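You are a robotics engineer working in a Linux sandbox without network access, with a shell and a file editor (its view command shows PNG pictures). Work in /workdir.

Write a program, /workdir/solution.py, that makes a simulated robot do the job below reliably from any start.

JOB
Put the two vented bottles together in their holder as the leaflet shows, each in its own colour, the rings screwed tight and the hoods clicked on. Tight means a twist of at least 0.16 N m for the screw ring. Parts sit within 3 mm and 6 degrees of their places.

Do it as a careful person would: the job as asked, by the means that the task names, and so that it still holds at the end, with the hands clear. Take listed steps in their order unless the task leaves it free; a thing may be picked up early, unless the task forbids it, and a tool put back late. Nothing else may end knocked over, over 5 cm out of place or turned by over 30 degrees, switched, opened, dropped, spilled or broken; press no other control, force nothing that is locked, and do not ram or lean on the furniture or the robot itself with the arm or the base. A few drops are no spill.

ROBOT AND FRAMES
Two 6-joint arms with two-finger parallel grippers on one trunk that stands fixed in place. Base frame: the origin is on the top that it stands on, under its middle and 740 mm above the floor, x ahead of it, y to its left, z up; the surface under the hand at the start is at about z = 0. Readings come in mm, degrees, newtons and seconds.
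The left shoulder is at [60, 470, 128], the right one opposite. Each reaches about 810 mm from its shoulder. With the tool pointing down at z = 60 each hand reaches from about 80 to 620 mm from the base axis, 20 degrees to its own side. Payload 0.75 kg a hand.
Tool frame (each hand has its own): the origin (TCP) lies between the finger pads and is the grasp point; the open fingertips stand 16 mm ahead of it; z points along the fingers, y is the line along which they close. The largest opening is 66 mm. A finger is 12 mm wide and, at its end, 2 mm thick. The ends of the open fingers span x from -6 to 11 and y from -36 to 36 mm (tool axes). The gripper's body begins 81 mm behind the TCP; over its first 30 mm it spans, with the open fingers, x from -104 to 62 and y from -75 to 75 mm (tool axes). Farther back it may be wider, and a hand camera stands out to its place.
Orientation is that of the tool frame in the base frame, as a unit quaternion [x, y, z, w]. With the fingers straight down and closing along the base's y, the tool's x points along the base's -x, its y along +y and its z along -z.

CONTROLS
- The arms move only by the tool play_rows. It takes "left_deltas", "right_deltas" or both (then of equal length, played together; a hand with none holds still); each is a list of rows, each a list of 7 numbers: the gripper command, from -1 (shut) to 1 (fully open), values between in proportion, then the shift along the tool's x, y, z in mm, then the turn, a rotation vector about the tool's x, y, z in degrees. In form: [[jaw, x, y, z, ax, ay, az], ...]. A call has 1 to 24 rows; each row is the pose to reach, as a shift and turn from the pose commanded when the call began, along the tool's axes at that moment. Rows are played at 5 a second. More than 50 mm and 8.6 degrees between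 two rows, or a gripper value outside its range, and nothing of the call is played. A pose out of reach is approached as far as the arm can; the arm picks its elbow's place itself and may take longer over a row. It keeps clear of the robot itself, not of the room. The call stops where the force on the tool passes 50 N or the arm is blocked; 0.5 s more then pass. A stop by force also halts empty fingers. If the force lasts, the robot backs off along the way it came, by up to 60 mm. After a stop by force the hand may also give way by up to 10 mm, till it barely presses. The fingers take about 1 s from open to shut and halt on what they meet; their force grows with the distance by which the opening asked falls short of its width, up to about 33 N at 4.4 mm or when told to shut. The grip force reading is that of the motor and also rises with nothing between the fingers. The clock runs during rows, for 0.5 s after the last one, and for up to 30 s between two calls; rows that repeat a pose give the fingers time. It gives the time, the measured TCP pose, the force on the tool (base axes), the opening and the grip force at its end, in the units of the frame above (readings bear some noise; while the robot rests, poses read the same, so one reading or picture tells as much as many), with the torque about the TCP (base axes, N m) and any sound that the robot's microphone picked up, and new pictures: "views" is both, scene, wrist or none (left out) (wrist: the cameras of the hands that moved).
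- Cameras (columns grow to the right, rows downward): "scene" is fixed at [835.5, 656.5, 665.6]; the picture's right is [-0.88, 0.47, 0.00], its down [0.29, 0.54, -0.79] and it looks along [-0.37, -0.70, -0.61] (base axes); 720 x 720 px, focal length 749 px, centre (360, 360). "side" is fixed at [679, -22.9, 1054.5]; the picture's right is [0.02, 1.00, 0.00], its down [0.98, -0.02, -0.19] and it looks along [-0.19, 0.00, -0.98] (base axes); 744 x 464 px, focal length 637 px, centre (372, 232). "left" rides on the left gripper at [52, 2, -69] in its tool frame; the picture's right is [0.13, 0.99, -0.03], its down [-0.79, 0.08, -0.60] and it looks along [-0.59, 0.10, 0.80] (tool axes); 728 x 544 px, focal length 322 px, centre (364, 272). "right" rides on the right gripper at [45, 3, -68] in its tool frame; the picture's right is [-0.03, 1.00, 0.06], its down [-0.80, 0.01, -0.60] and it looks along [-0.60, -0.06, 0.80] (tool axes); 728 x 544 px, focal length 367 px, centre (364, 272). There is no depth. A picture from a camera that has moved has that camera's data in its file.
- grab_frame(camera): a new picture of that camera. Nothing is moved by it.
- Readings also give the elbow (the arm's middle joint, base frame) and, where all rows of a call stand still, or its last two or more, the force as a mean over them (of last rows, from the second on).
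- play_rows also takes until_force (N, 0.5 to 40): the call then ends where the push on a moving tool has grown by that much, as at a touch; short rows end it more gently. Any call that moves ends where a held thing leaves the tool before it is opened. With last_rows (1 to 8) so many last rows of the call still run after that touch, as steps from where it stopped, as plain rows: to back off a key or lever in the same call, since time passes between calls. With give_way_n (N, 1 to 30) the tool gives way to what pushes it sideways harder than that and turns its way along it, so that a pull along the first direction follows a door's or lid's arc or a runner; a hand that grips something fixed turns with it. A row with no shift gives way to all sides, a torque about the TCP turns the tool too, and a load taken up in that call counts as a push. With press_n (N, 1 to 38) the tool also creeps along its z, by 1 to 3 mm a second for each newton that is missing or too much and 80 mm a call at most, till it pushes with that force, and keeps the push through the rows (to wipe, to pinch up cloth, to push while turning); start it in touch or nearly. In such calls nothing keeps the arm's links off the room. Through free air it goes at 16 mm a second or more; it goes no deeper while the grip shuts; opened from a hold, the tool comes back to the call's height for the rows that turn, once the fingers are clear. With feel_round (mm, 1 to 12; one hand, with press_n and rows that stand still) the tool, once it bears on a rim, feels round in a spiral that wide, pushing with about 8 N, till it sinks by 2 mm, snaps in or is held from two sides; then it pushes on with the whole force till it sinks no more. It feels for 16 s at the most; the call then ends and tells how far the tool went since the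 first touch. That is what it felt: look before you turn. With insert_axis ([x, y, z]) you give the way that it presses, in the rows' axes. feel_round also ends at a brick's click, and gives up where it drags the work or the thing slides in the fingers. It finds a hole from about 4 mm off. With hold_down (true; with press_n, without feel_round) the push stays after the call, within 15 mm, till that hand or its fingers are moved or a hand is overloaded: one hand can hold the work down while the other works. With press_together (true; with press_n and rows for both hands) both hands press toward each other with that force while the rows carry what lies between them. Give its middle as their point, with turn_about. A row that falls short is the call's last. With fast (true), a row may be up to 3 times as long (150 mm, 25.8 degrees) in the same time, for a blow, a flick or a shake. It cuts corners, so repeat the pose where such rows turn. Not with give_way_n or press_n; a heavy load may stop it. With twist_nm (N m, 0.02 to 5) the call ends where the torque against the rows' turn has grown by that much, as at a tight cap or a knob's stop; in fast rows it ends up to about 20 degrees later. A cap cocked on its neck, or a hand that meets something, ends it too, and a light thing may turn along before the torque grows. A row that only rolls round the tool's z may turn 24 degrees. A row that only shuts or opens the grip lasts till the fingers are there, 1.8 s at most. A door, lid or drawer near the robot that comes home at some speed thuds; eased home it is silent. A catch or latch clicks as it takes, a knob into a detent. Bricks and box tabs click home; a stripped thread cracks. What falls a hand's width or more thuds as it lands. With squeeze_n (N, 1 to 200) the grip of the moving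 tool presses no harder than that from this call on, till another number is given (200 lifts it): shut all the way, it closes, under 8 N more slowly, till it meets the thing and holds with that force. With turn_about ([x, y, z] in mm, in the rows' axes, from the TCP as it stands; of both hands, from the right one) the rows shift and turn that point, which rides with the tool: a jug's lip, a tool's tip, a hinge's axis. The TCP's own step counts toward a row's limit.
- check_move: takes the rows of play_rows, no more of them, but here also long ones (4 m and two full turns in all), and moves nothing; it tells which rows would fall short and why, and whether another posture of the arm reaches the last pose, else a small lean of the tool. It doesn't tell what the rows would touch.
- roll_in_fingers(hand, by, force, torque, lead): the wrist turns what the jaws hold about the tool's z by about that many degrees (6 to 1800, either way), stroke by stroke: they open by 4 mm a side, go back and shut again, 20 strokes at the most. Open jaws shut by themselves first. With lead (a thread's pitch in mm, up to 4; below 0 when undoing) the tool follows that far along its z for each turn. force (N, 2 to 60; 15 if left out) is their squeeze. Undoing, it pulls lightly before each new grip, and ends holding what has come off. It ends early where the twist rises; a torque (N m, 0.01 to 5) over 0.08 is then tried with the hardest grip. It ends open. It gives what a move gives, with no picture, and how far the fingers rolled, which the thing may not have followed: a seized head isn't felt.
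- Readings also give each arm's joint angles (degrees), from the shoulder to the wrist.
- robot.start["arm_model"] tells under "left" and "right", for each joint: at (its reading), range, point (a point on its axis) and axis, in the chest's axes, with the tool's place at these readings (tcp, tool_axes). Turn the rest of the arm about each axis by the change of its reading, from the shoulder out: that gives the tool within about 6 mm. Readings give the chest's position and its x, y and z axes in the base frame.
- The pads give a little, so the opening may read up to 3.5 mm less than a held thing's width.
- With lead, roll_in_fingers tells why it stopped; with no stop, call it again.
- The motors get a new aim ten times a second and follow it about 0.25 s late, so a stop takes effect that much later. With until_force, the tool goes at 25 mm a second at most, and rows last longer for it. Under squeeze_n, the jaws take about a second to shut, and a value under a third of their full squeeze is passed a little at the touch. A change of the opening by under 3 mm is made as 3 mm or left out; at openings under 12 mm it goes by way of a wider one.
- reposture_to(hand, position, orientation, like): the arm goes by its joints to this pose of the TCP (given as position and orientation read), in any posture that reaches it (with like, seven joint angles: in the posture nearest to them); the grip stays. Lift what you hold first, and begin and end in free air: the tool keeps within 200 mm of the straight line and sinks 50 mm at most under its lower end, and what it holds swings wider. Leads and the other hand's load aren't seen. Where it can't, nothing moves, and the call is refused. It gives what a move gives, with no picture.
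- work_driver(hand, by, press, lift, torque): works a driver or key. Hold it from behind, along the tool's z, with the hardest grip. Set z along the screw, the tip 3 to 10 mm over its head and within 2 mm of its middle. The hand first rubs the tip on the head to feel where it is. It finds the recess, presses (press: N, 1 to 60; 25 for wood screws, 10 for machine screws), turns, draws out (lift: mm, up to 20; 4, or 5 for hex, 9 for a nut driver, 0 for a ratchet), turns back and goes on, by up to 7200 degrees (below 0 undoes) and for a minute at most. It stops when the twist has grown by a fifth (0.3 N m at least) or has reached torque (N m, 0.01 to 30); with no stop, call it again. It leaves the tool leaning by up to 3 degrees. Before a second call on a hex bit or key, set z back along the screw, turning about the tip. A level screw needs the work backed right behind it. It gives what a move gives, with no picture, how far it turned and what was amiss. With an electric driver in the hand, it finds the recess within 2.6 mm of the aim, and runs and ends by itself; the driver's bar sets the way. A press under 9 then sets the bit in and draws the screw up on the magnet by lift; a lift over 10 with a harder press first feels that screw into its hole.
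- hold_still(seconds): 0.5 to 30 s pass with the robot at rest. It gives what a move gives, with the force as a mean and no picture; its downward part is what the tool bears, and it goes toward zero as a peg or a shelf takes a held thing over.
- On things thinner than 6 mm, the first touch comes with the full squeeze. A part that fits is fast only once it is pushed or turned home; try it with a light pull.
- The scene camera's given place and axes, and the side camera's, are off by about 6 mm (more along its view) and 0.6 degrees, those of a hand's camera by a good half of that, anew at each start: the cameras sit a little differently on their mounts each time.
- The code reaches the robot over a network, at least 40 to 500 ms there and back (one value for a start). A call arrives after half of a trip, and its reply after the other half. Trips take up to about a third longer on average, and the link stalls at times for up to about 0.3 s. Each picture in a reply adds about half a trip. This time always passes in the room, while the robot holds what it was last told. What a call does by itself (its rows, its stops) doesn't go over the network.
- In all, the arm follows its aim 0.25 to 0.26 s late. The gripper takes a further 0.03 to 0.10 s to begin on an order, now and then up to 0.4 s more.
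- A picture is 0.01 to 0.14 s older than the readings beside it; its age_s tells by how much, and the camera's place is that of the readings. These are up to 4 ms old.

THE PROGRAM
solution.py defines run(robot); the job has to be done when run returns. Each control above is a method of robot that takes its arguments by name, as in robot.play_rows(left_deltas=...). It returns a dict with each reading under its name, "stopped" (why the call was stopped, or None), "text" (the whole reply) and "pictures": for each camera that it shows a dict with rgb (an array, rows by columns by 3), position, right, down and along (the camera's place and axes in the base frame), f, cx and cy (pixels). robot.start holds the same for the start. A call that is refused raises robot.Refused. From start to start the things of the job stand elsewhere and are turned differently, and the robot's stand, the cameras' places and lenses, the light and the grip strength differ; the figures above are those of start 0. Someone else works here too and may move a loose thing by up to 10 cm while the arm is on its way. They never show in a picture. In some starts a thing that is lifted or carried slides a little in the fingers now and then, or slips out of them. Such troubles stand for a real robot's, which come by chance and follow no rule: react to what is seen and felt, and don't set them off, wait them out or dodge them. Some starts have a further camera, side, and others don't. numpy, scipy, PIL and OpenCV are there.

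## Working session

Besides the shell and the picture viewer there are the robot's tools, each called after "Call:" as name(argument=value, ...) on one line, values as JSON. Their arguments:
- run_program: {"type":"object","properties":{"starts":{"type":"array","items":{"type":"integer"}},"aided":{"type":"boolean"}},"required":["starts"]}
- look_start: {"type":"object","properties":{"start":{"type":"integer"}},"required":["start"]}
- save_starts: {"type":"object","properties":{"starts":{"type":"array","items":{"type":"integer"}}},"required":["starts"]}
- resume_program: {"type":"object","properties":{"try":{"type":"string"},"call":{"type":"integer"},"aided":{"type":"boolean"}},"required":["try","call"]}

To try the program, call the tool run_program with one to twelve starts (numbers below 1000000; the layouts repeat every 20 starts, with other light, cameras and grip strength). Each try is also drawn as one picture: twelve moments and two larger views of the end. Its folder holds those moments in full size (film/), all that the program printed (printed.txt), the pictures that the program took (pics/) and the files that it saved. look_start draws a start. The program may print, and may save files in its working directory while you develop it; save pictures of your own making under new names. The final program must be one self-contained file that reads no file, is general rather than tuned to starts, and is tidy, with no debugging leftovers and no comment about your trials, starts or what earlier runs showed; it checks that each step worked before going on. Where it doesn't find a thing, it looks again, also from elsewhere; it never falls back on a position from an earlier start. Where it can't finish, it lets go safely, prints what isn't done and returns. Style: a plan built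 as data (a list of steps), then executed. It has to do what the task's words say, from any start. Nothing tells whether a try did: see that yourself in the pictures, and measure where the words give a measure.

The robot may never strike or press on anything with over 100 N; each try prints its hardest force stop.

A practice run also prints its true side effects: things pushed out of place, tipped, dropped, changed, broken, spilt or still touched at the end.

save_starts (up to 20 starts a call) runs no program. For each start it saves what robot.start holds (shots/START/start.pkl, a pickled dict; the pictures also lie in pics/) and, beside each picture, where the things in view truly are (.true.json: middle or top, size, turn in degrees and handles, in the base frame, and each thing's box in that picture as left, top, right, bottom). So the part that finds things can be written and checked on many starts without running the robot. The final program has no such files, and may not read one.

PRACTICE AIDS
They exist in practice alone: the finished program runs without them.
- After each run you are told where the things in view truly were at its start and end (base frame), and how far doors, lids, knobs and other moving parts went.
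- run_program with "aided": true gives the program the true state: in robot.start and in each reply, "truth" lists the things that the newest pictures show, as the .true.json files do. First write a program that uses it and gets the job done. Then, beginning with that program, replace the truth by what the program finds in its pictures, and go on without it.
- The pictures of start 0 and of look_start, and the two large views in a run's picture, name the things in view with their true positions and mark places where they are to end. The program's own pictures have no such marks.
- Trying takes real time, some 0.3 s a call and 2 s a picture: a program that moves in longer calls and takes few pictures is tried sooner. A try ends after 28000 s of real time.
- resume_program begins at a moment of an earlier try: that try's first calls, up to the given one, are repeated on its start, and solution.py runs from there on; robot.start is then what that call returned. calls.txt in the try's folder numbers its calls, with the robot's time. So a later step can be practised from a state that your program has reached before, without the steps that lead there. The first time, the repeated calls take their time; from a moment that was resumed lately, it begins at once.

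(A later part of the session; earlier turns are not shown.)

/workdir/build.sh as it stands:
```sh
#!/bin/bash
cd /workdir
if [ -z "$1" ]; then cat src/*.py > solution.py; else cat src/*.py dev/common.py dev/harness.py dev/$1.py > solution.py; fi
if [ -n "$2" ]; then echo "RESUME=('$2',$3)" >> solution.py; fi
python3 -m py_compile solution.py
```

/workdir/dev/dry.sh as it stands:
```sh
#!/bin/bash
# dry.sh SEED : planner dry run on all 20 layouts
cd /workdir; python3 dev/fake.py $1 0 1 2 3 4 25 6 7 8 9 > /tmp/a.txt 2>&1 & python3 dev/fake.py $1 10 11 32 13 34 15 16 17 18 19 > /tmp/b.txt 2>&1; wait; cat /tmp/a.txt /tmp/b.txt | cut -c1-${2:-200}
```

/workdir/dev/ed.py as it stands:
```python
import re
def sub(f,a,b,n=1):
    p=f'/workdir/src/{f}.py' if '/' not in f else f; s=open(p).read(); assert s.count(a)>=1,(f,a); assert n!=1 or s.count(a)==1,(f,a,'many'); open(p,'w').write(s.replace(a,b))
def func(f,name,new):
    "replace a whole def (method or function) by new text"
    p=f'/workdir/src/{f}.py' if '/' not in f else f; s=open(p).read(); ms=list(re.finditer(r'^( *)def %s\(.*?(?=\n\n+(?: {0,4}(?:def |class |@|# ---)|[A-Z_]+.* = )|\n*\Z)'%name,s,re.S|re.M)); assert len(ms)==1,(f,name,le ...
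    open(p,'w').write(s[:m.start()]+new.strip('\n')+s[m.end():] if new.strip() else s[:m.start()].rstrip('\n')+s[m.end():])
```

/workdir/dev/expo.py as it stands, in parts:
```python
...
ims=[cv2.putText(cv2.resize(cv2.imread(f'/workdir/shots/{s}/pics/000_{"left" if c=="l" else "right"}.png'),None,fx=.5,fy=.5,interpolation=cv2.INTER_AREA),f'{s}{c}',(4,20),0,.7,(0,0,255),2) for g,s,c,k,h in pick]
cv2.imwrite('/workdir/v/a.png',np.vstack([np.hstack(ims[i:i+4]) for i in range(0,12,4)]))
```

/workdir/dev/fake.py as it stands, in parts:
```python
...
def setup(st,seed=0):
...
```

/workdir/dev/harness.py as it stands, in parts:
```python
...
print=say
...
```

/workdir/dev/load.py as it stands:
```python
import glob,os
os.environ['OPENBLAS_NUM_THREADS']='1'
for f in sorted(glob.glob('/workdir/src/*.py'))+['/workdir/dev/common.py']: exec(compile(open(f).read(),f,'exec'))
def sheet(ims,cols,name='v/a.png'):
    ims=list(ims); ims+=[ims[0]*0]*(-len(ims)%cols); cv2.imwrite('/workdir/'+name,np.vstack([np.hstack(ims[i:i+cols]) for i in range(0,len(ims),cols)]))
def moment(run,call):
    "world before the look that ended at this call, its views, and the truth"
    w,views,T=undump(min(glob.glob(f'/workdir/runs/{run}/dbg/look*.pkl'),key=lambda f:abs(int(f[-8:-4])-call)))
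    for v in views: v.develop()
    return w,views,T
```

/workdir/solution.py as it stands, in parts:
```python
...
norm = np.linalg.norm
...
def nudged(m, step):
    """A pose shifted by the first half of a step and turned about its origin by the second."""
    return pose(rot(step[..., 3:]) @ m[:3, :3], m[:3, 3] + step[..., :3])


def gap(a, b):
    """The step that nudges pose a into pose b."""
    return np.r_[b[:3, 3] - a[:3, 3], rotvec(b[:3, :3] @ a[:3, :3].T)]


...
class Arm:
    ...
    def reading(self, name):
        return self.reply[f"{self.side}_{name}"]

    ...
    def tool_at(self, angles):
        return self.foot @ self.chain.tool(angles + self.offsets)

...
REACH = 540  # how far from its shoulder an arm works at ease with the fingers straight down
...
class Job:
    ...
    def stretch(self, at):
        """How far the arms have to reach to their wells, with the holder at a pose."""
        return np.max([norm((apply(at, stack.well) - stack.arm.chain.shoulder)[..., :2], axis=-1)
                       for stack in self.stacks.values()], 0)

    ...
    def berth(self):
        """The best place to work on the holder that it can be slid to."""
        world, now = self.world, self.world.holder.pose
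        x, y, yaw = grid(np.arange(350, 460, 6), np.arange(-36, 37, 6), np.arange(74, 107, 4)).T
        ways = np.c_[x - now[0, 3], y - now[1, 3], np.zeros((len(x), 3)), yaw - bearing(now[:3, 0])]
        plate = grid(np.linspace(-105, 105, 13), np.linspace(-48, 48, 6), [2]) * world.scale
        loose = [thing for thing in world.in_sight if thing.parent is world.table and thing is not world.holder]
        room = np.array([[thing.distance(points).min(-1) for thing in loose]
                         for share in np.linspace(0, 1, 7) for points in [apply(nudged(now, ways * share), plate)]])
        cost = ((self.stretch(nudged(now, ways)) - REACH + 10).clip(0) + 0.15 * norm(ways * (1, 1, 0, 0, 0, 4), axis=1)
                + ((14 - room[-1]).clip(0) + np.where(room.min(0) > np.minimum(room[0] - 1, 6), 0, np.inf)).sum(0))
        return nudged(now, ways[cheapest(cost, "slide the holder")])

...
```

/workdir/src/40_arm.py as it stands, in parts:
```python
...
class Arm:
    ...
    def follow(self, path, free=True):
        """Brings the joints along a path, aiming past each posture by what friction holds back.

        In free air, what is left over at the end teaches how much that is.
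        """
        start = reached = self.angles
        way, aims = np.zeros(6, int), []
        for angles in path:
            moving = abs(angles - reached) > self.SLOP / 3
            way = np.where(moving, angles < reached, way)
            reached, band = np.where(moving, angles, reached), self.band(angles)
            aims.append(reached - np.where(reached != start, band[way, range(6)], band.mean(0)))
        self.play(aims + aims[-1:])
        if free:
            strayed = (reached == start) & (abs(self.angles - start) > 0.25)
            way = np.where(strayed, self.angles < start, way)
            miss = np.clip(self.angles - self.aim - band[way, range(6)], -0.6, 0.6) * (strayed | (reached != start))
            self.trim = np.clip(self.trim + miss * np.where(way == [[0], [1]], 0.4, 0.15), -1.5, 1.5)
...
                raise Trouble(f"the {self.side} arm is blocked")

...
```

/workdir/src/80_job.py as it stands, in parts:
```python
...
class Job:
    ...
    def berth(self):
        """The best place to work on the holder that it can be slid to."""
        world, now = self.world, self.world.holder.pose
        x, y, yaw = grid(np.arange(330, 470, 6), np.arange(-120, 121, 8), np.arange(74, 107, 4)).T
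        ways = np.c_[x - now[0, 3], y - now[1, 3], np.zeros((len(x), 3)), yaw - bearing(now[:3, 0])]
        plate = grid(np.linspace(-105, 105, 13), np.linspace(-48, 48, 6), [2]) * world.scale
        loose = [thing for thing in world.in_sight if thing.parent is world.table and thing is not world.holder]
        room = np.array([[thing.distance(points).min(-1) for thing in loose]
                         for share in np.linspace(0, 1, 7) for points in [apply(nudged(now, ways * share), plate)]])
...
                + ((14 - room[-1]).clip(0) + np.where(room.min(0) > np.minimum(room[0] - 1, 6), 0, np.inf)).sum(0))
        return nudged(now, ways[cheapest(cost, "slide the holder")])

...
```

```bash
cd /workdir/dev && python3 - <<'EOF'
from ed import *
sub('40_arm','''if norm(gap(self.pose, self.tool_at(path[-1]))[:3]) > 20:''','''if norm(gap(self.pose, self.tool_at(path[-1]))[:3]) > 15 and norm(self.reading("wrist_force")) > 22:''')
sub('80_job','''        cost = ((self.stretch(nudged(now, ways)) - REACH + 10).clip(0) + 0.15 * norm(ways * (1, 1, 0, 0, 0, 4), axis=1)
''','''        cost = (self.stretch(nudged(now, ways)) + 0.2 * abs(y).clip(30) + 0.15 * norm(ways * (1, 1, 0, 0, 0, 4), axis=1)
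''')
EOF
cd ..; dev/dry.sh 2 200; /usr/bin/time -v python3 dev/fake.py 0 3 2>&1 | grep -E "Maximum res"; ./build.sh; wc -l solution.py; rm -rf dev/src_028; cp -r src dev/src_028
```

```text
0  c223 reach 540 room 9 screw_left_rin z150 scr 9 hoo:l40>39
1  c235 reach 546 room 32 bring_holder_w z89 scr 38
2  c253 reach 546 room 16 fit_left_teat z250 scr 35 ven:l26>49 hol:l60>60H
3  c241 reach 546 room 12 fit_right_bott z73 scr 28 ven:l16>70 hol:r60>60H
4  c239 reach 546 room 5 fit_left_bottl z79 scr 26 hol:l60>60H
25 incomplete truth
6  c252 reach 546 room 14 fit_left_bottl z69 scr 17 ven:l16>80 hol:r60>60H
7  c268 reach 546 room 4 fit_left_bottl z72 scr 14 ven:l4>54 ven:l16>59 hol:l60>60H
8  c267 reach 546 room 13 fit_right_ring z111 scr 38 ven:l6>70 hol:r60>60H
9  c250 reach 549 room 4 fit_left_bottl z76 scr 15 hol:r60>60H
10  c246 reach 546 room 13 fit_left_ring z118 scr 36 ven:l17>60 hol:l60>60H
11  c250 reach 546 room 14 screw_right_ri z184 scr 19 ven:l6>70
32 incomplete truth
13  c246 reach 550 room 14 bring_holder_w z27 scr 30 ven:l2>80 hol:r60>60H
34  c243 reach 555 room 1 bring_holder_w z30 scr 9 ven:l16>69 hol:r60>60H
15  c244 reach 546 room 13 fit_left_bottl z71 scr 18 ven:l16>60 hol:r60>60H
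16  c239 reach 546 room 16 fit_left_hood z130 scr 30 hol:l60>60H
17  c247 reach 546 room 12 bring_holder_w z25 scr 26 hol:l60>60H
18  c245 reach 546 room 17 bring_holder_w z31 scr 27 ven:l31>60 hol:l60>60H
19  c247 reach 549 room 13 fit_left_bottl z74 scr 27 ven:l16>79 hol:r60>60H
1954 solution.py
```

```bash
cd /workdir && python3 - <<'EOF'
import sys,resource,time; sys.path.insert(0,'/workdir/dev')
from fake import *
r,job=setup(3,0); a=resource.getrusage(0).ru_maxrss/1024; t=time.time(); job.berth(); print(a,resource.getrusage(0).ru_maxrss/1024,time.time()-t)
EOF
free -m | head -2; tail -qn1 runs/026*/my.txt | head -3
```

```text
87.4296875 351.2578125 3.9670779705047607
               total        used        free      shared  buff/cache   available
Mem:            3983         367        3428          13         443        3616
584 END t=1140 wall=2143 cpu=192 mem=388
468 END t=815 wall=1603 cpu=199 mem=390
614 END t=929 wall=1928 cpu=192 mem=388
```

```bash
cd /workdir/dev && python3 - <<'EOF'
from ed import *
sub('80_job','''        cost = (self.stretch(nudged(now, ways)) + 0.2 * abs(y).clip(30) + 0.15 * norm(ways * (1, 1, 0, 0, 0, 4), axis=1)
''','''        stretch = np.concatenate([self.stretch(some) for some in np.array_split(nudged(now, ways), 20)])
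        cost = (stretch + 0.2 * abs(y).clip(30) + 0.15 * norm(ways * (1, 1, 0, 0, 0, 4), axis=1)
''')
EOF
cd .. && python3 - <<'EOF'
import sys,resource,time; sys.path.insert(0,'/workdir/dev')
from fake import *
r,job=setup(3,0); a=resource.getrusage(0).ru_maxrss/1024; t=time.time(); print(job.berth()[:3,3]); print(a,resource.getrusage(0).ru_maxrss/1024,time.time()-t)
EOF
./build.sh; rm -rf dev/src_028; cp -r src dev/src_028
```

```text
[372.0  -8.0  -0.8]
87.28125 188.7421875 3.9748151302337646
```

Call:
run_program(starts=[80,81,82,83,84,85,86,87,88,89], aided=false)

```text
start 80: the program ran to its end; ended at 870 s after 581 calls; force stops 0; side effects: none; picture: runs/028_start80/film.png
truly, at the start (base frame, mm): twin bottle holder middle [401.0, -3.0, 16.0], turned 92.0 degrees; vented bottle middle [432.0, -402.0, 53.0], turned 85.0 degrees; vent tube middle [399.0, -286.0, 47.0], turned -90.0 degrees; latex teat middle [416.0, -212.0, 24.0], turned -33.0 degrees; vented bottle middle [375.0, 376.0, 53.0], turned -94.0 degrees; vent tube middle [392.0, 269.0, 47.0], turned 108.0 degrees; latex teat middle [369.0, 196.0, 24.0], turned 92.0 degrees; screw ring middle [490.0, -233.0, 14.0], turned -124.0 degrees; bottle hood middle [483.0, -333.0, 24.0], turned 113.0 degrees; screw ring middle [471.0, 233.0, 14.0], turned -98.0 degrees; bottle hood middle [469.0, 374.0, 24.0], turned 67.0 degrees; bottle parts tray middle [411.0, 283.0, 24.0], turned 92.0 degrees; leaflet middle [185.0, 54.0, 132.0], turned 89.0 degrees; bottle parts tray middle [460.0, -300.0, 24.0], turned 95.0 degrees
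truly, at the end (base frame, mm): twin bottle holder middle [389.0, -1.0, 16.0], turned 93.0 degrees; vented bottle middle [393.0, -59.0, 58.0], turned -97.0 degrees; vent tube middle [393.0, -60.0, 79.0], turned 68.0 degrees; latex teat middle [393.0, -60.0, 130.0], turned 143.0 degrees; vented bottle middle [386.0, 57.0, 58.0], turned -33.0 degrees; vent tube middle [386.0, 57.0, 79.0], turned 168.0 degrees; latex teat middle [387.0, 57.0, 130.0], turned 173.0 degrees; screw ring middle [393.0, -59.0, 110.0], turned -18.0 degrees; bottle hood middle [393.0, -59.0, 135.0], turned 146.0 degrees; screw ring middle [386.0, 57.0, 110.0], turned -155.0 degrees; bottle hood middle [386.0, 57.0, 135.0], turned 19.0 degrees; bottle parts tray middle [412.0, 283.0, 24.0], turned 92.0 degrees; bottle parts tray middle [459.0, -301.0, 24.0], turned 95.0 degrees; leaflet middle [185.0, 54.0, 132.0], turned 89.0 degrees
Both bottles are put together in the holder.

start 81: the program ran to its end; ended at 967 s after 608 calls; force stops 0; side effects: none; picture: runs/028_start81/film.png
truly, at the start (base frame, mm): twin bottle holder middle [381.0, -38.0, 8.0], turned 97.0 degrees; vented bottle middle [442.0, -393.0, 43.0], turned -134.0 degrees; vent tube middle [459.0, -328.0, 36.0], turned 153.0 degrees; latex teat middle [412.0, -257.0, 15.0], turned -153.0 degrees; vented bottle middle [317.0, 317.0, 43.0], turned -48.0 degrees; vent tube middle [312.0, 249.0, 36.0], turned -132.0 degrees; latex teat middle [323.0, 171.0, 15.0], turned 97.0 degrees; screw ring middle [387.0, 169.0, 6.0], turned -142.0 degrees; bottle hood middle [516.0, -373.0, 15.0], turned 155.0 degrees; screw ring middle [522.0, -269.0, 6.0], turned 117.0 degrees; bottle hood middle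 [484.0, 293.0, 12.0], turned -17.0 degrees; leaflet middle [164.0, 1.0, 125.0], turned 95.0 degrees; bottle parts tray middle [355.0, 255.0, 16.0], turned 97.0 degrees; bottle parts tray middle [478.0, -331.0, 16.0], turned 103.0 degrees
truly, at the end (base frame, mm): twin bottle holder middle [360.0, -18.0, 8.0], turned 102.0 degrees; vented bottle middle [371.0, -71.0, 47.0], turned 124.0 degrees; vent tube middle [371.0, -71.0, 66.0], turned 101.0 degrees; latex teat middle [371.0, -71.0, 115.0], turned 139.0 degrees; vented bottle middle [348.0, 35.0, 47.0], turned -126.0 degrees; vent tube middle [349.0, 35.0, 66.0], turned 102.0 degrees; latex teat middle [349.0, 35.0, 115.0], turned -37.0 degrees; screw ring middle [371.0, -71.0, 95.0], turned 147.0 degrees; bottle hood middle [371.0, -71.0, 119.0], turned 180.0 degrees; screw ring middle [348.0, 35.0, 95.0], turned -87.0 degrees; bottle hood middle [348.0, 35.0, 119.0], turned -45.0 degrees; bottle parts tray middle [478.0, -332.0, 16.0], turned 103.0 degrees; bottle parts tray middle [352.0, 254.0, 16.0], turned 97.0 degrees; leaflet middle [164.0, 1.0, 125.0], turned 95.0 degrees
Both bottles are put together in the holder.

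start 82: the program ran to its end; ended at 964 s after 580 calls; force stops 0; side effects: none; picture: runs/028_start82/film.png
truly, at the start (base frame, mm): twin bottle holder middle [428.0, -8.0, 6.0], turned 84.0 degrees; vented bottle middle [464.0, 340.0, 41.0], turned -122.0 degrees; vent tube middle [419.0, -291.0, 34.0], turned 93.0 degrees; latex teat middle [409.0, -233.0, 13.0], turned 60.0 degrees; vented bottle middle [372.0, -369.0, 41.0], turned -149.0 degrees; vent tube middle [375.0, 299.0, 5.0], turned 96.0 degrees; latex teat middle [427.0, 199.0, 13.0], turned 84.0 degrees; screw ring middle [493.0, 214.0, 4.0], turned -101.0 degrees; bottle hood middle [454.0, -372.0, 13.0], turned -13.0 degrees; screw ring middle [487.0, -261.0, 4.0], turned 119.0 degrees; bottle hood middle [626.0, 265.0, 9.0], turned -147.0 degrees; leaflet middle [200.0, -31.0, 123.0], turned 94.0 degrees; bottle parts tray middle [449.0, -320.0, 14.0], turned 77.0 degrees; bottle parts tray middle [477.0, 273.0, 14.0], turned 84.0 degrees
truly, at the end (base frame, mm): twin bottle holder middle [391.0, 1.0, 6.0], turned 89.0 degrees; vented bottle middle [390.0, -53.0, 45.0], turned -34.0 degrees; vent tube middle [390.0, -53.0, 64.0], turned -102.0 degrees; latex teat middle [390.0, -54.0, 113.0], turned -134.0 degrees; vented bottle middle [392.0, 56.0, 45.0], turned 7.0 degrees; vent tube middle [392.0, 56.0, 64.0], turned -175.0 degrees; latex teat middle [392.0, 56.0, 113.0], turned -150.0 degrees; screw ring middle [390.0, -53.0, 93.0], turned 72.0 degrees; bottle hood middle [390.0, -53.0, 117.0], turned -59.0 degrees; screw ring middle [392.0, 56.0, 93.0], turned -43.0 degrees; bottle hood middle [392.0, 56.0, 117.0], turned -177.0 degrees; bottle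 parts tray middle [449.0, -319.0, 14.0], turned 77.0 degrees; bottle parts tray middle [476.0, 273.0, 14.0], turned 84.0 degrees; leaflet middle [200.0, -31.0, 123.0], turned 94.0 degrees
Trouble: the latex teat has moved
Both bottles are put together in the holder.

start 83: the program ran to its end; ended at 961 s after 604 calls; force stops 0; side effects: none; picture: runs/028_start83/film.png
truly, at the start (base frame, mm): twin bottle holder middle [409.0, -42.0, 14.0], turned 86.0 degrees; vented bottle middle [410.0, 309.0, 49.0], turned 126.0 degrees; vent tube middle [397.0, -361.0, 43.0], turned -53.0 degrees; latex teat middle [398.0, -269.0, 22.0], turned 30.0 degrees; vented bottle middle [418.0, -458.0, 49.0], turned -17.0 degrees; vent tube middle [558.0, 362.0, 17.0], turned -140.0 degrees; latex teat middle [409.0, 159.0, 22.0], turned 93.0 degrees; screw ring middle [469.0, 227.0, 13.0], turned -85.0 degrees; bottle hood middle [490.0, 305.0, 22.0], turned -172.0 degrees; screw ring middle [479.0, -296.0, 13.0], turned 22.0 degrees; bottle hood middle [483.0, -403.0, 22.0], turned 176.0 degrees; leaflet middle [194.0, -55.0, 132.0], turned 90.0 degrees; bottle parts tray middle [456.0, 243.0, 22.0], turned 84.0 degrees; bottle parts tray middle [458.0, -352.0, 22.0], turned 98.0 degrees
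truly, at the end (base frame, mm): twin bottle holder middle [403.0, -41.0, 14.0], turned 88.0 degrees; vented bottle middle [401.0, -95.0, 54.0], turned -118.0 degrees; vent tube middle [401.0, -95.0, 73.0], turned 129.0 degrees; latex teat middle [401.0, -95.0, 121.0], turned -159.0 degrees; vented bottle middle [405.0, 14.0, 54.0], turned 150.0 degrees; vent tube middle [405.0, 14.0, 73.0], turned -155.0 degrees; latex teat middle [405.0, 14.0, 121.0], turned -123.0 degrees; screw ring middle [401.0, -95.0, 102.0], turned -180.0 degrees; bottle hood middle [401.0, -95.0, 126.0], turned 108.0 degrees; screw ring middle [405.0, 14.0, 102.0], turned -117.0 degrees; bottle hood middle [405.0, 14.0, 126.0], turned 166.0 degrees; bottle parts tray middle [459.0, -351.0, 22.0], turned 98.0 degrees; bottle parts tray middle [456.0, 242.0, 22.0], turned 84.0 degrees; leaflet middle [194.0, -55.0, 132.0], turned 90.0 degrees
Both bottles are put together in the holder.

start 84: the program ran to its end; ended at 897 s after 540 calls; force stops 0; side effects: none; picture: runs/028_start84/film.png
truly, at the start (base frame, mm): twin bottle holder middle [429.0, 20.0, 13.0], turned 95.0 degrees; vented bottle middle [470.0, -333.0, 51.0], turned 129.0 degrees; vent tube middle [466.0, -246.0, 44.0], turned 20.0 degrees; latex teat middle [470.0, -190.0, 21.0], turned -118.0 degrees; vented bottle middle [388.0, 383.0, 51.0], turned -52.0 degrees; vent tube middle [396.0, 321.0, 44.0], turned 34.0 degrees; latex teat middle [399.0, 249.0, 21.0], turned -8.0 degrees; screw ring middle [567.0, -208.0, 11.0], turned 88.0 degrees; bottle hood middle [474.0, 380.0, 21.0], turned 131.0 degrees; screw ring middle [479.0, 258.0, 11.0], turned -152.0 degrees; bottle hood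 middle [572.0, -305.0, 21.0], turned -102.0 degrees; leaflet middle [209.0, 47.0, 129.0], turned 101.0 degrees; bottle parts tray middle [434.0, 313.0, 22.0], turned 97.0 degrees; bottle parts tray middle [523.0, -268.0, 22.0], turned 87.0 degrees
truly, at the end (base frame, mm): twin bottle holder middle [401.0, 5.0, 13.0], turned 97.0 degrees; vented bottle middle [409.0, -56.0, 57.0], turned 75.0 degrees; vent tube middle [409.0, -56.0, 77.0], turned -30.0 degrees; latex teat middle [409.0, -56.0, 130.0], turned -175.0 degrees; vented bottle middle [393.0, 64.0, 57.0], turned -99.0 degrees; vent tube middle [393.0, 64.0, 77.0], turned -76.0 degrees; latex teat middle [393.0, 64.0, 130.0], turned -118.0 degrees; screw ring middle [409.0, -56.0, 109.0], turned -65.0 degrees; bottle hood middle [409.0, -56.0, 135.0], turned 146.0 degrees; screw ring middle [393.0, 64.0, 109.0], turned 68.0 degrees; bottle hood middle [393.0, 64.0, 135.0], turned -27.0 degrees; bottle parts tray middle [434.0, 313.0, 22.0], turned 97.0 degrees; bottle parts tray middle [523.0, -268.0, 22.0], turned 87.0 degrees; leaflet middle [209.0, 47.0, 129.0], turned 101.0 degrees
Both bottles are put together in the holder.

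start 85: the program ran to its end; ended at 1104 s after 596 calls; force stops 0; side effects: none; picture: runs/028_start85/film.png
truly, at the start (base frame, mm): twin bottle holder middle [530.0, -80.0, 13.0], turned -108.0 degrees; vented bottle middle [432.0, -452.0, 49.0], turned -117.0 degrees; vent tube middle [453.0, -376.0, 43.0], turned -16.0 degrees; latex teat middle [468.0, -276.0, 21.0], turned -21.0 degrees; vented bottle middle [514.0, 326.0, 49.0], turned 118.0 degrees; vent tube middle [432.0, 249.0, 15.0], turned -121.0 degrees; latex teat middle [477.0, 168.0, 21.0], turned 87.0 degrees; screw ring middle [558.0, 213.0, 12.0], turned -29.0 degrees; bottle hood middle [578.0, 279.0, 21.0], turned 109.0 degrees; screw ring middle [547.0, -308.0, 12.0], turned -91.0 degrees; bottle hood middle [534.0, -422.0, 21.0], turned 109.0 degrees; leaflet middle [264.0, -14.0, 131.0], turned 92.0 degrees; bottle parts tray middle [524.0, 247.0, 21.0], turned 87.0 degrees; bottle parts tray middle [503.0, -361.0, 21.0], turned 85.0 degrees
truly, at the end (base frame, mm): twin bottle holder middle [523.0, -69.0, 13.0], turned -106.0 degrees; vented bottle middle [507.0, -122.0, 54.0], turned -173.0 degrees; vent tube middle [508.0, -122.0, 73.0], turned -61.0 degrees; latex teat middle [508.0, -122.0, 123.0], turned -80.0 degrees; vented bottle middle [539.0, -15.0, 54.0], turned 1.0 degrees; vent tube middle [539.0, -15.0, 73.0], turned -132.0 degrees; latex teat middle [539.0, -14.0, 123.0], turned -8.0 degrees; screw ring middle [507.0, -122.0, 103.0], turned 56.0 degrees; bottle hood middle [507.0, -122.0, 128.0], turned 76.0 degrees; screw ring middle [539.0, -15.0, 103.0], turned 110.0 degrees; bottle hood middle [539.0, -15.0, 128.0], turned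 -164.0 degrees; bottle parts tray middle [504.0, -361.0, 21.0], turned 85.0 degrees; bottle parts tray middle [525.0, 247.0, 21.0], turned 87.0 degrees; leaflet middle [264.0, -14.0, 131.0], turned 92.0 degrees
Both bottles are put together in the holder.

start 86: the program ran to its end; ended at 1154 s after 598 calls; force stops 0; side effects: none; picture: runs/028_start86/film.png
truly, at the start (base frame, mm): twin bottle holder middle [413.0, -51.0, 7.0], turned 86.0 degrees; vented bottle middle [411.0, -459.0, 43.0], turned -133.0 degrees; vent tube middle [403.0, -347.0, 36.0], turned -168.0 degrees; latex teat middle [388.0, -284.0, 15.0], turned 96.0 degrees; vented bottle middle [394.0, 272.0, 43.0], turned 24.0 degrees; vent tube middle [553.0, 253.0, 9.0], turned 37.0 degrees; latex teat middle [403.0, 153.0, 15.0], turned 86.0 degrees; screw ring middle [460.0, 179.0, 5.0], turned 12.0 degrees; bottle hood middle [483.0, 295.0, 15.0], turned -168.0 degrees; screw ring middle [464.0, -296.0, 5.0], turned -57.0 degrees; bottle hood middle [509.0, -388.0, 15.0], turned 68.0 degrees; leaflet middle [182.0, -92.0, 124.0], turned 81.0 degrees; bottle parts tray middle [441.0, -361.0, 15.0], turned 96.0 degrees; bottle parts tray middle [451.0, 232.0, 15.0], turned 86.0 degrees
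truly, at the end (base frame, mm): twin bottle holder middle [411.0, -52.0, 7.0], turned 87.0 degrees; vented bottle middle [408.0, -108.0, 48.0], turned -106.0 degrees; vent tube middle [409.0, -108.0, 67.0], turned -165.0 degrees; latex teat middle [408.0, -107.0, 117.0], turned 104.0 degrees; vented bottle middle [414.0, 4.0, 48.0], turned -106.0 degrees; vent tube middle [413.0, 4.0, 67.0], turned -141.0 degrees; latex teat middle [413.0, 5.0, 117.0], turned -91.0 degrees; screw ring middle [408.0, -108.0, 97.0], turned -91.0 degrees; bottle hood middle [408.0, -108.0, 122.0], turned 172.0 degrees; screw ring middle [414.0, 4.0, 97.0], turned -81.0 degrees; bottle hood middle [414.0, 4.0, 122.0], turned 141.0 degrees; bottle parts tray middle [441.0, -361.0, 15.0], turned 96.0 degrees; bottle parts tray middle [451.0, 232.0, 15.0], turned 86.0 degrees; leaflet middle [182.0, -92.0, 124.0], turned 81.0 degrees
Both bottles are put together in the holder.

start 87: the program ran to its end; ended at 1246 s after 660 calls; force stops 0; side effects: none; picture: runs/028_start87/film.png
truly, at the start (base frame, mm): twin bottle holder middle [405.0, -65.0, 11.0], turned 92.0 degrees; vented bottle middle [384.0, -455.0, 46.0], turned 161.0 degrees; vent tube middle [430.0, -355.0, 40.0], turned -129.0 degrees; latex teat middle [408.0, -279.0, 18.0], turned 113.0 degrees; vented bottle middle [369.0, 313.0, 46.0], turned -130.0 degrees; vent tube middle [219.0, 314.0, 8.0], turned 1.0 degrees; latex teat middle [374.0, 138.0, 18.0], turned 92.0 degrees; screw ring middle [446.0, 161.0, 9.0], turned -169.0 degrees; bottle hood middle [442.0, 264.0, 18.0], turned 38.0 degrees; screw ring middle [482.0, -318.0, 9.0], turned 101.0 degrees; bottle hood middle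 [478.0, -445.0, 18.0], turned -124.0 degrees; leaflet middle [184.0, -120.0, 128.0], turned 90.0 degrees; bottle parts tray middle [414.0, 221.0, 19.0], turned 92.0 degrees; bottle parts tray middle [455.0, -376.0, 19.0], turned 85.0 degrees
truly, at the end (base frame, mm): twin bottle holder middle [397.0, -61.0, 11.0], turned 95.0 degrees; vented bottle middle [402.0, -116.0, 51.0], turned 11.0 degrees; vent tube middle [402.0, -116.0, 70.0], turned 61.0 degrees; latex teat middle [402.0, -116.0, 119.0], turned -82.0 degrees; vented bottle middle [392.0, -7.0, 51.0], turned 38.0 degrees; vent tube middle [391.0, -7.0, 70.0], turned 86.0 degrees; latex teat middle [392.0, -6.0, 119.0], turned -117.0 degrees; screw ring middle [402.0, -116.0, 100.0], turned -9.0 degrees; bottle hood middle [402.0, -116.0, 124.0], turned 95.0 degrees; screw ring middle [392.0, -7.0, 100.0], turned -54.0 degrees; bottle hood middle [392.0, -7.0, 124.0], turned -147.0 degrees; bottle parts tray middle [455.0, -376.0, 19.0], turned 85.0 degrees; bottle parts tray middle [414.0, 220.0, 19.0], turned 92.0 degrees; leaflet middle [184.0, -120.0, 128.0], turned 90.0 degrees
Trouble: the teal hood does not sit in its place
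Both bottles are put together in the holder.

start 88: the program ran to its end; ended at 1044 s after 638 calls; force stops 0; side effects: none; picture: runs/028_start88/film.png
truly, at the start (base frame, mm): twin bottle holder middle [414.0, -69.0, 9.0], turned 85.0 degrees; vented bottle middle [488.0, 313.0, 44.0], turned -27.0 degrees; vent tube middle [387.0, -346.0, 38.0], turned -93.0 degrees; latex teat middle [376.0, -273.0, 17.0], turned 85.0 degrees; vented bottle middle [364.0, -413.0, 44.0], turned -108.0 degrees; vent tube middle [437.0, 273.0, 10.0], turned -16.0 degrees; latex teat middle [443.0, 192.0, 17.0], turned -156.0 degrees; screw ring middle [523.0, 198.0, 8.0], turned -165.0 degrees; bottle hood middle [580.0, 288.0, 17.0], turned -41.0 degrees; screw ring middle [458.0, -335.0, 8.0], turned 135.0 degrees; bottle hood middle [438.0, -404.0, 17.0], turned -167.0 degrees; leaflet middle [193.0, -27.0, 127.0], turned 84.0 degrees; bottle parts tray middle [499.0, 230.0, 17.0], turned 75.0 degrees; bottle parts tray middle [410.0, -355.0, 17.0], turned 85.0 degrees
truly, at the end (base frame, mm): twin bottle holder middle [411.0, -65.0, 9.0], turned 86.0 degrees; vented bottle middle [407.0, -119.0, 48.0], turned -94.0 degrees; vent tube middle [406.0, -118.0, 67.0], turned -95.0 degrees; latex teat middle [406.0, -118.0, 115.0], turned 67.0 degrees; vented bottle middle [414.0, -11.0, 48.0], turned -156.0 degrees; vent tube middle [414.0, -10.0, 67.0], turned -40.0 degrees; latex teat middle [414.0, -10.0, 115.0], turned 144.0 degrees; screw ring middle [407.0, -119.0, 96.0], turned -67.0 degrees; bottle hood middle [407.0, -119.0, 120.0], turned -82.0 degrees; screw ring middle [414.0, -11.0, 96.0], turned -13.0 degrees; bottle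 hood middle [414.0, -11.0, 120.0], turned -89.0 degrees; bottle parts tray middle [410.0, -355.0, 17.0], turned 85.0 degrees; bottle parts tray middle [503.0, 234.0, 17.0], turned 75.0 degrees; leaflet middle [193.0, -27.0, 127.0], turned 84.0 degrees
Trouble: the holder has moved
Both bottles are put together in the holder.

start 89: the program ran to its end; ended at 940 s after 604 calls; force stops 0; side effects: none; picture: runs/028_start89/film.png
truly, at the start (base frame, mm): twin bottle holder middle [477.0, -16.0, 11.0], turned 96.0 degrees; vented bottle middle [470.0, 369.0, 49.0], turned 100.0 degrees; vent tube middle [509.0, -308.0, 42.0], turned -165.0 degrees; latex teat middle [539.0, -199.0, 19.0], turned -172.0 degrees; vented bottle middle [516.0, -371.0, 49.0], turned 127.0 degrees; vent tube middle [397.0, 243.0, 42.0], turned -125.0 degrees; latex teat middle [443.0, 195.0, 19.0], turned 72.0 degrees; screw ring middle [483.0, 252.0, 10.0], turned 98.0 degrees; bottle hood middle [625.0, -355.0, 19.0], turned 141.0 degrees; screw ring middle [613.0, -227.0, 10.0], turned -26.0 degrees; bottle hood middle [598.0, 376.0, 15.0], turned 142.0 degrees; leaflet middle [252.0, -62.0, 128.0], turned 96.0 degrees; bottle parts tray middle [466.0, 270.0, 20.0], turned 108.0 degrees
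truly, at the end (base frame, mm): twin bottle holder middle [473.0, -13.0, 11.0], turned 98.0 degrees; vented bottle middle [481.0, -71.0, 54.0], turned -109.0 degrees; vent tube middle [481.0, -71.0, 75.0], turned 138.0 degrees; latex teat middle [481.0, -71.0, 127.0], turned 128.0 degrees; vented bottle middle [465.0, 45.0, 54.0], turned -21.0 degrees; vent tube middle [465.0, 45.0, 75.0], turned 74.0 degrees; latex teat middle [465.0, 45.0, 127.0], turned -149.0 degrees; screw ring middle [481.0, -71.0, 106.0], turned -51.0 degrees; bottle hood middle [481.0, -71.0, 132.0], turned -176.0 degrees; screw ring middle [465.0, 45.0, 106.0], turned -171.0 degrees; bottle hood middle [465.0, 45.0, 132.0], turned 94.0 degrees; bottle parts tray middle [466.0, 270.0, 20.0], turned 108.0 degrees; bottle parts tray middle [573.0, -291.0, 20.0], turned 95.0 degrees; leaflet middle [252.0, -62.0, 128.0], turned 96.0 degrees
Both bottles are put together in the holder.
```

```bash
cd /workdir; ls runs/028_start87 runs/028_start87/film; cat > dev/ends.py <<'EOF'
"ends.py RUNNO : the end views of a batch -> v/a.png"
import cv2,glob,sys,numpy as np
ims=[]
for f in sorted(glob.glob(f'/workdir/runs/{sys.argv[1]}_start*/film.png')):
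    im=cv2.resize(cv2.imread(f)[600:1000,690:1230],(378,280),interpolation=cv2.INTER_AREA); cv2.putText(im,f.split('start')[1].split('/')[0],(5,25),0,.9,(0,0,255),2); ims.append(im)
ims+=[ims[0]*0]*(-len(ims)%4); cv2.imwrite('/workdir/v/a.png',np.vstack([np.hstack(ims[i:i+4]) for i in range(0,len(ims),4)]))
EOF
python3 dev/ends.py 028
```

```text
runs/028_start87:
calls.txt
film
film.png
pics
printed.txt
solution.py

runs/028_start87/film:
00_0s.png
01_35s.png
02_113s.png
03_145s.png
04_245s.png
05_303s.png
06_421s.png
07_523s.png
08_721s.png
09_892s.png
10_1164s.png
11_1246s.png
```

View /workdir/v/a.png

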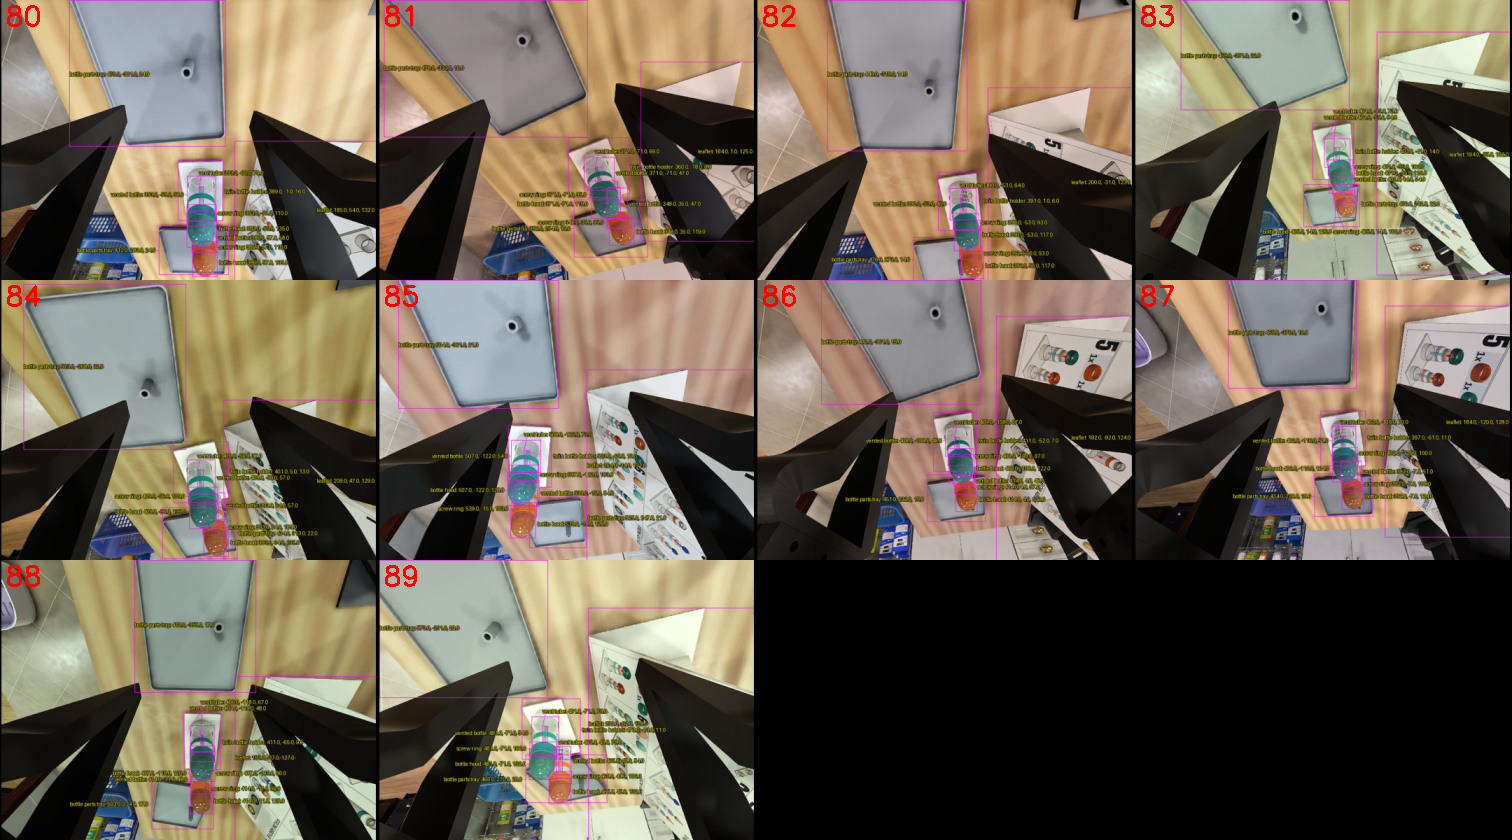

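```bash
cd /workdir; ls runs/028_start87/pics | grep png | wc -l; ls runs/028_start87/pics | grep png | tail -5; grep -n -v -E "play_rows$|grab_frame$" runs/028_start87/calls.txt | head -20; awk '{if($2-p>12) print; p=$2}' runs/028_start87/calls.txt
```

```text
224
706_right.png
707_left.png
708_right.png
709_left.png
710_right.png
1:1 1.5 s reposture_to
2:2 3.2 s reposture_to
35 103.5 s play_rows
53 184.6 s play_rows
```

```bash
cd /workdir && cat > dev/last.py <<'EOF'
"last.py RUN a b [scale] [cols]: the program's pictures number a..b (python slice of the sorted list) -> v/a.png"
import cv2,glob,sys,numpy as np
fs=sorted(glob.glob(f'/workdir/runs/{sys.argv[1]}/pics/*.png'))[int(sys.argv[2]):int(sys.argv[3]) or None]; k=float(sys.argv[4]); c=int(sys.argv[5]); ims=[]
for f in fs:
    im=cv2.resize(cv2.imread(f)[60:544,150:580],None,fx=k,fy=k,interpolation=cv2.INTER_AREA); cv2.putText(im,f.split('/')[-1][:5],(3,14),0,.5,(0,0,255),2); ims.append(im)
ims+=[ims[0]*0]*(-len(ims)%c); cv2.imwrite('/workdir/v/a.png',np.vstack([np.hstack(ims[i:i+c]) for i in range(0,len(ims),c)]))
EOF
python3 dev/last.py 028_start87 -72 -22 .36 10
```

```text
(no output)
```

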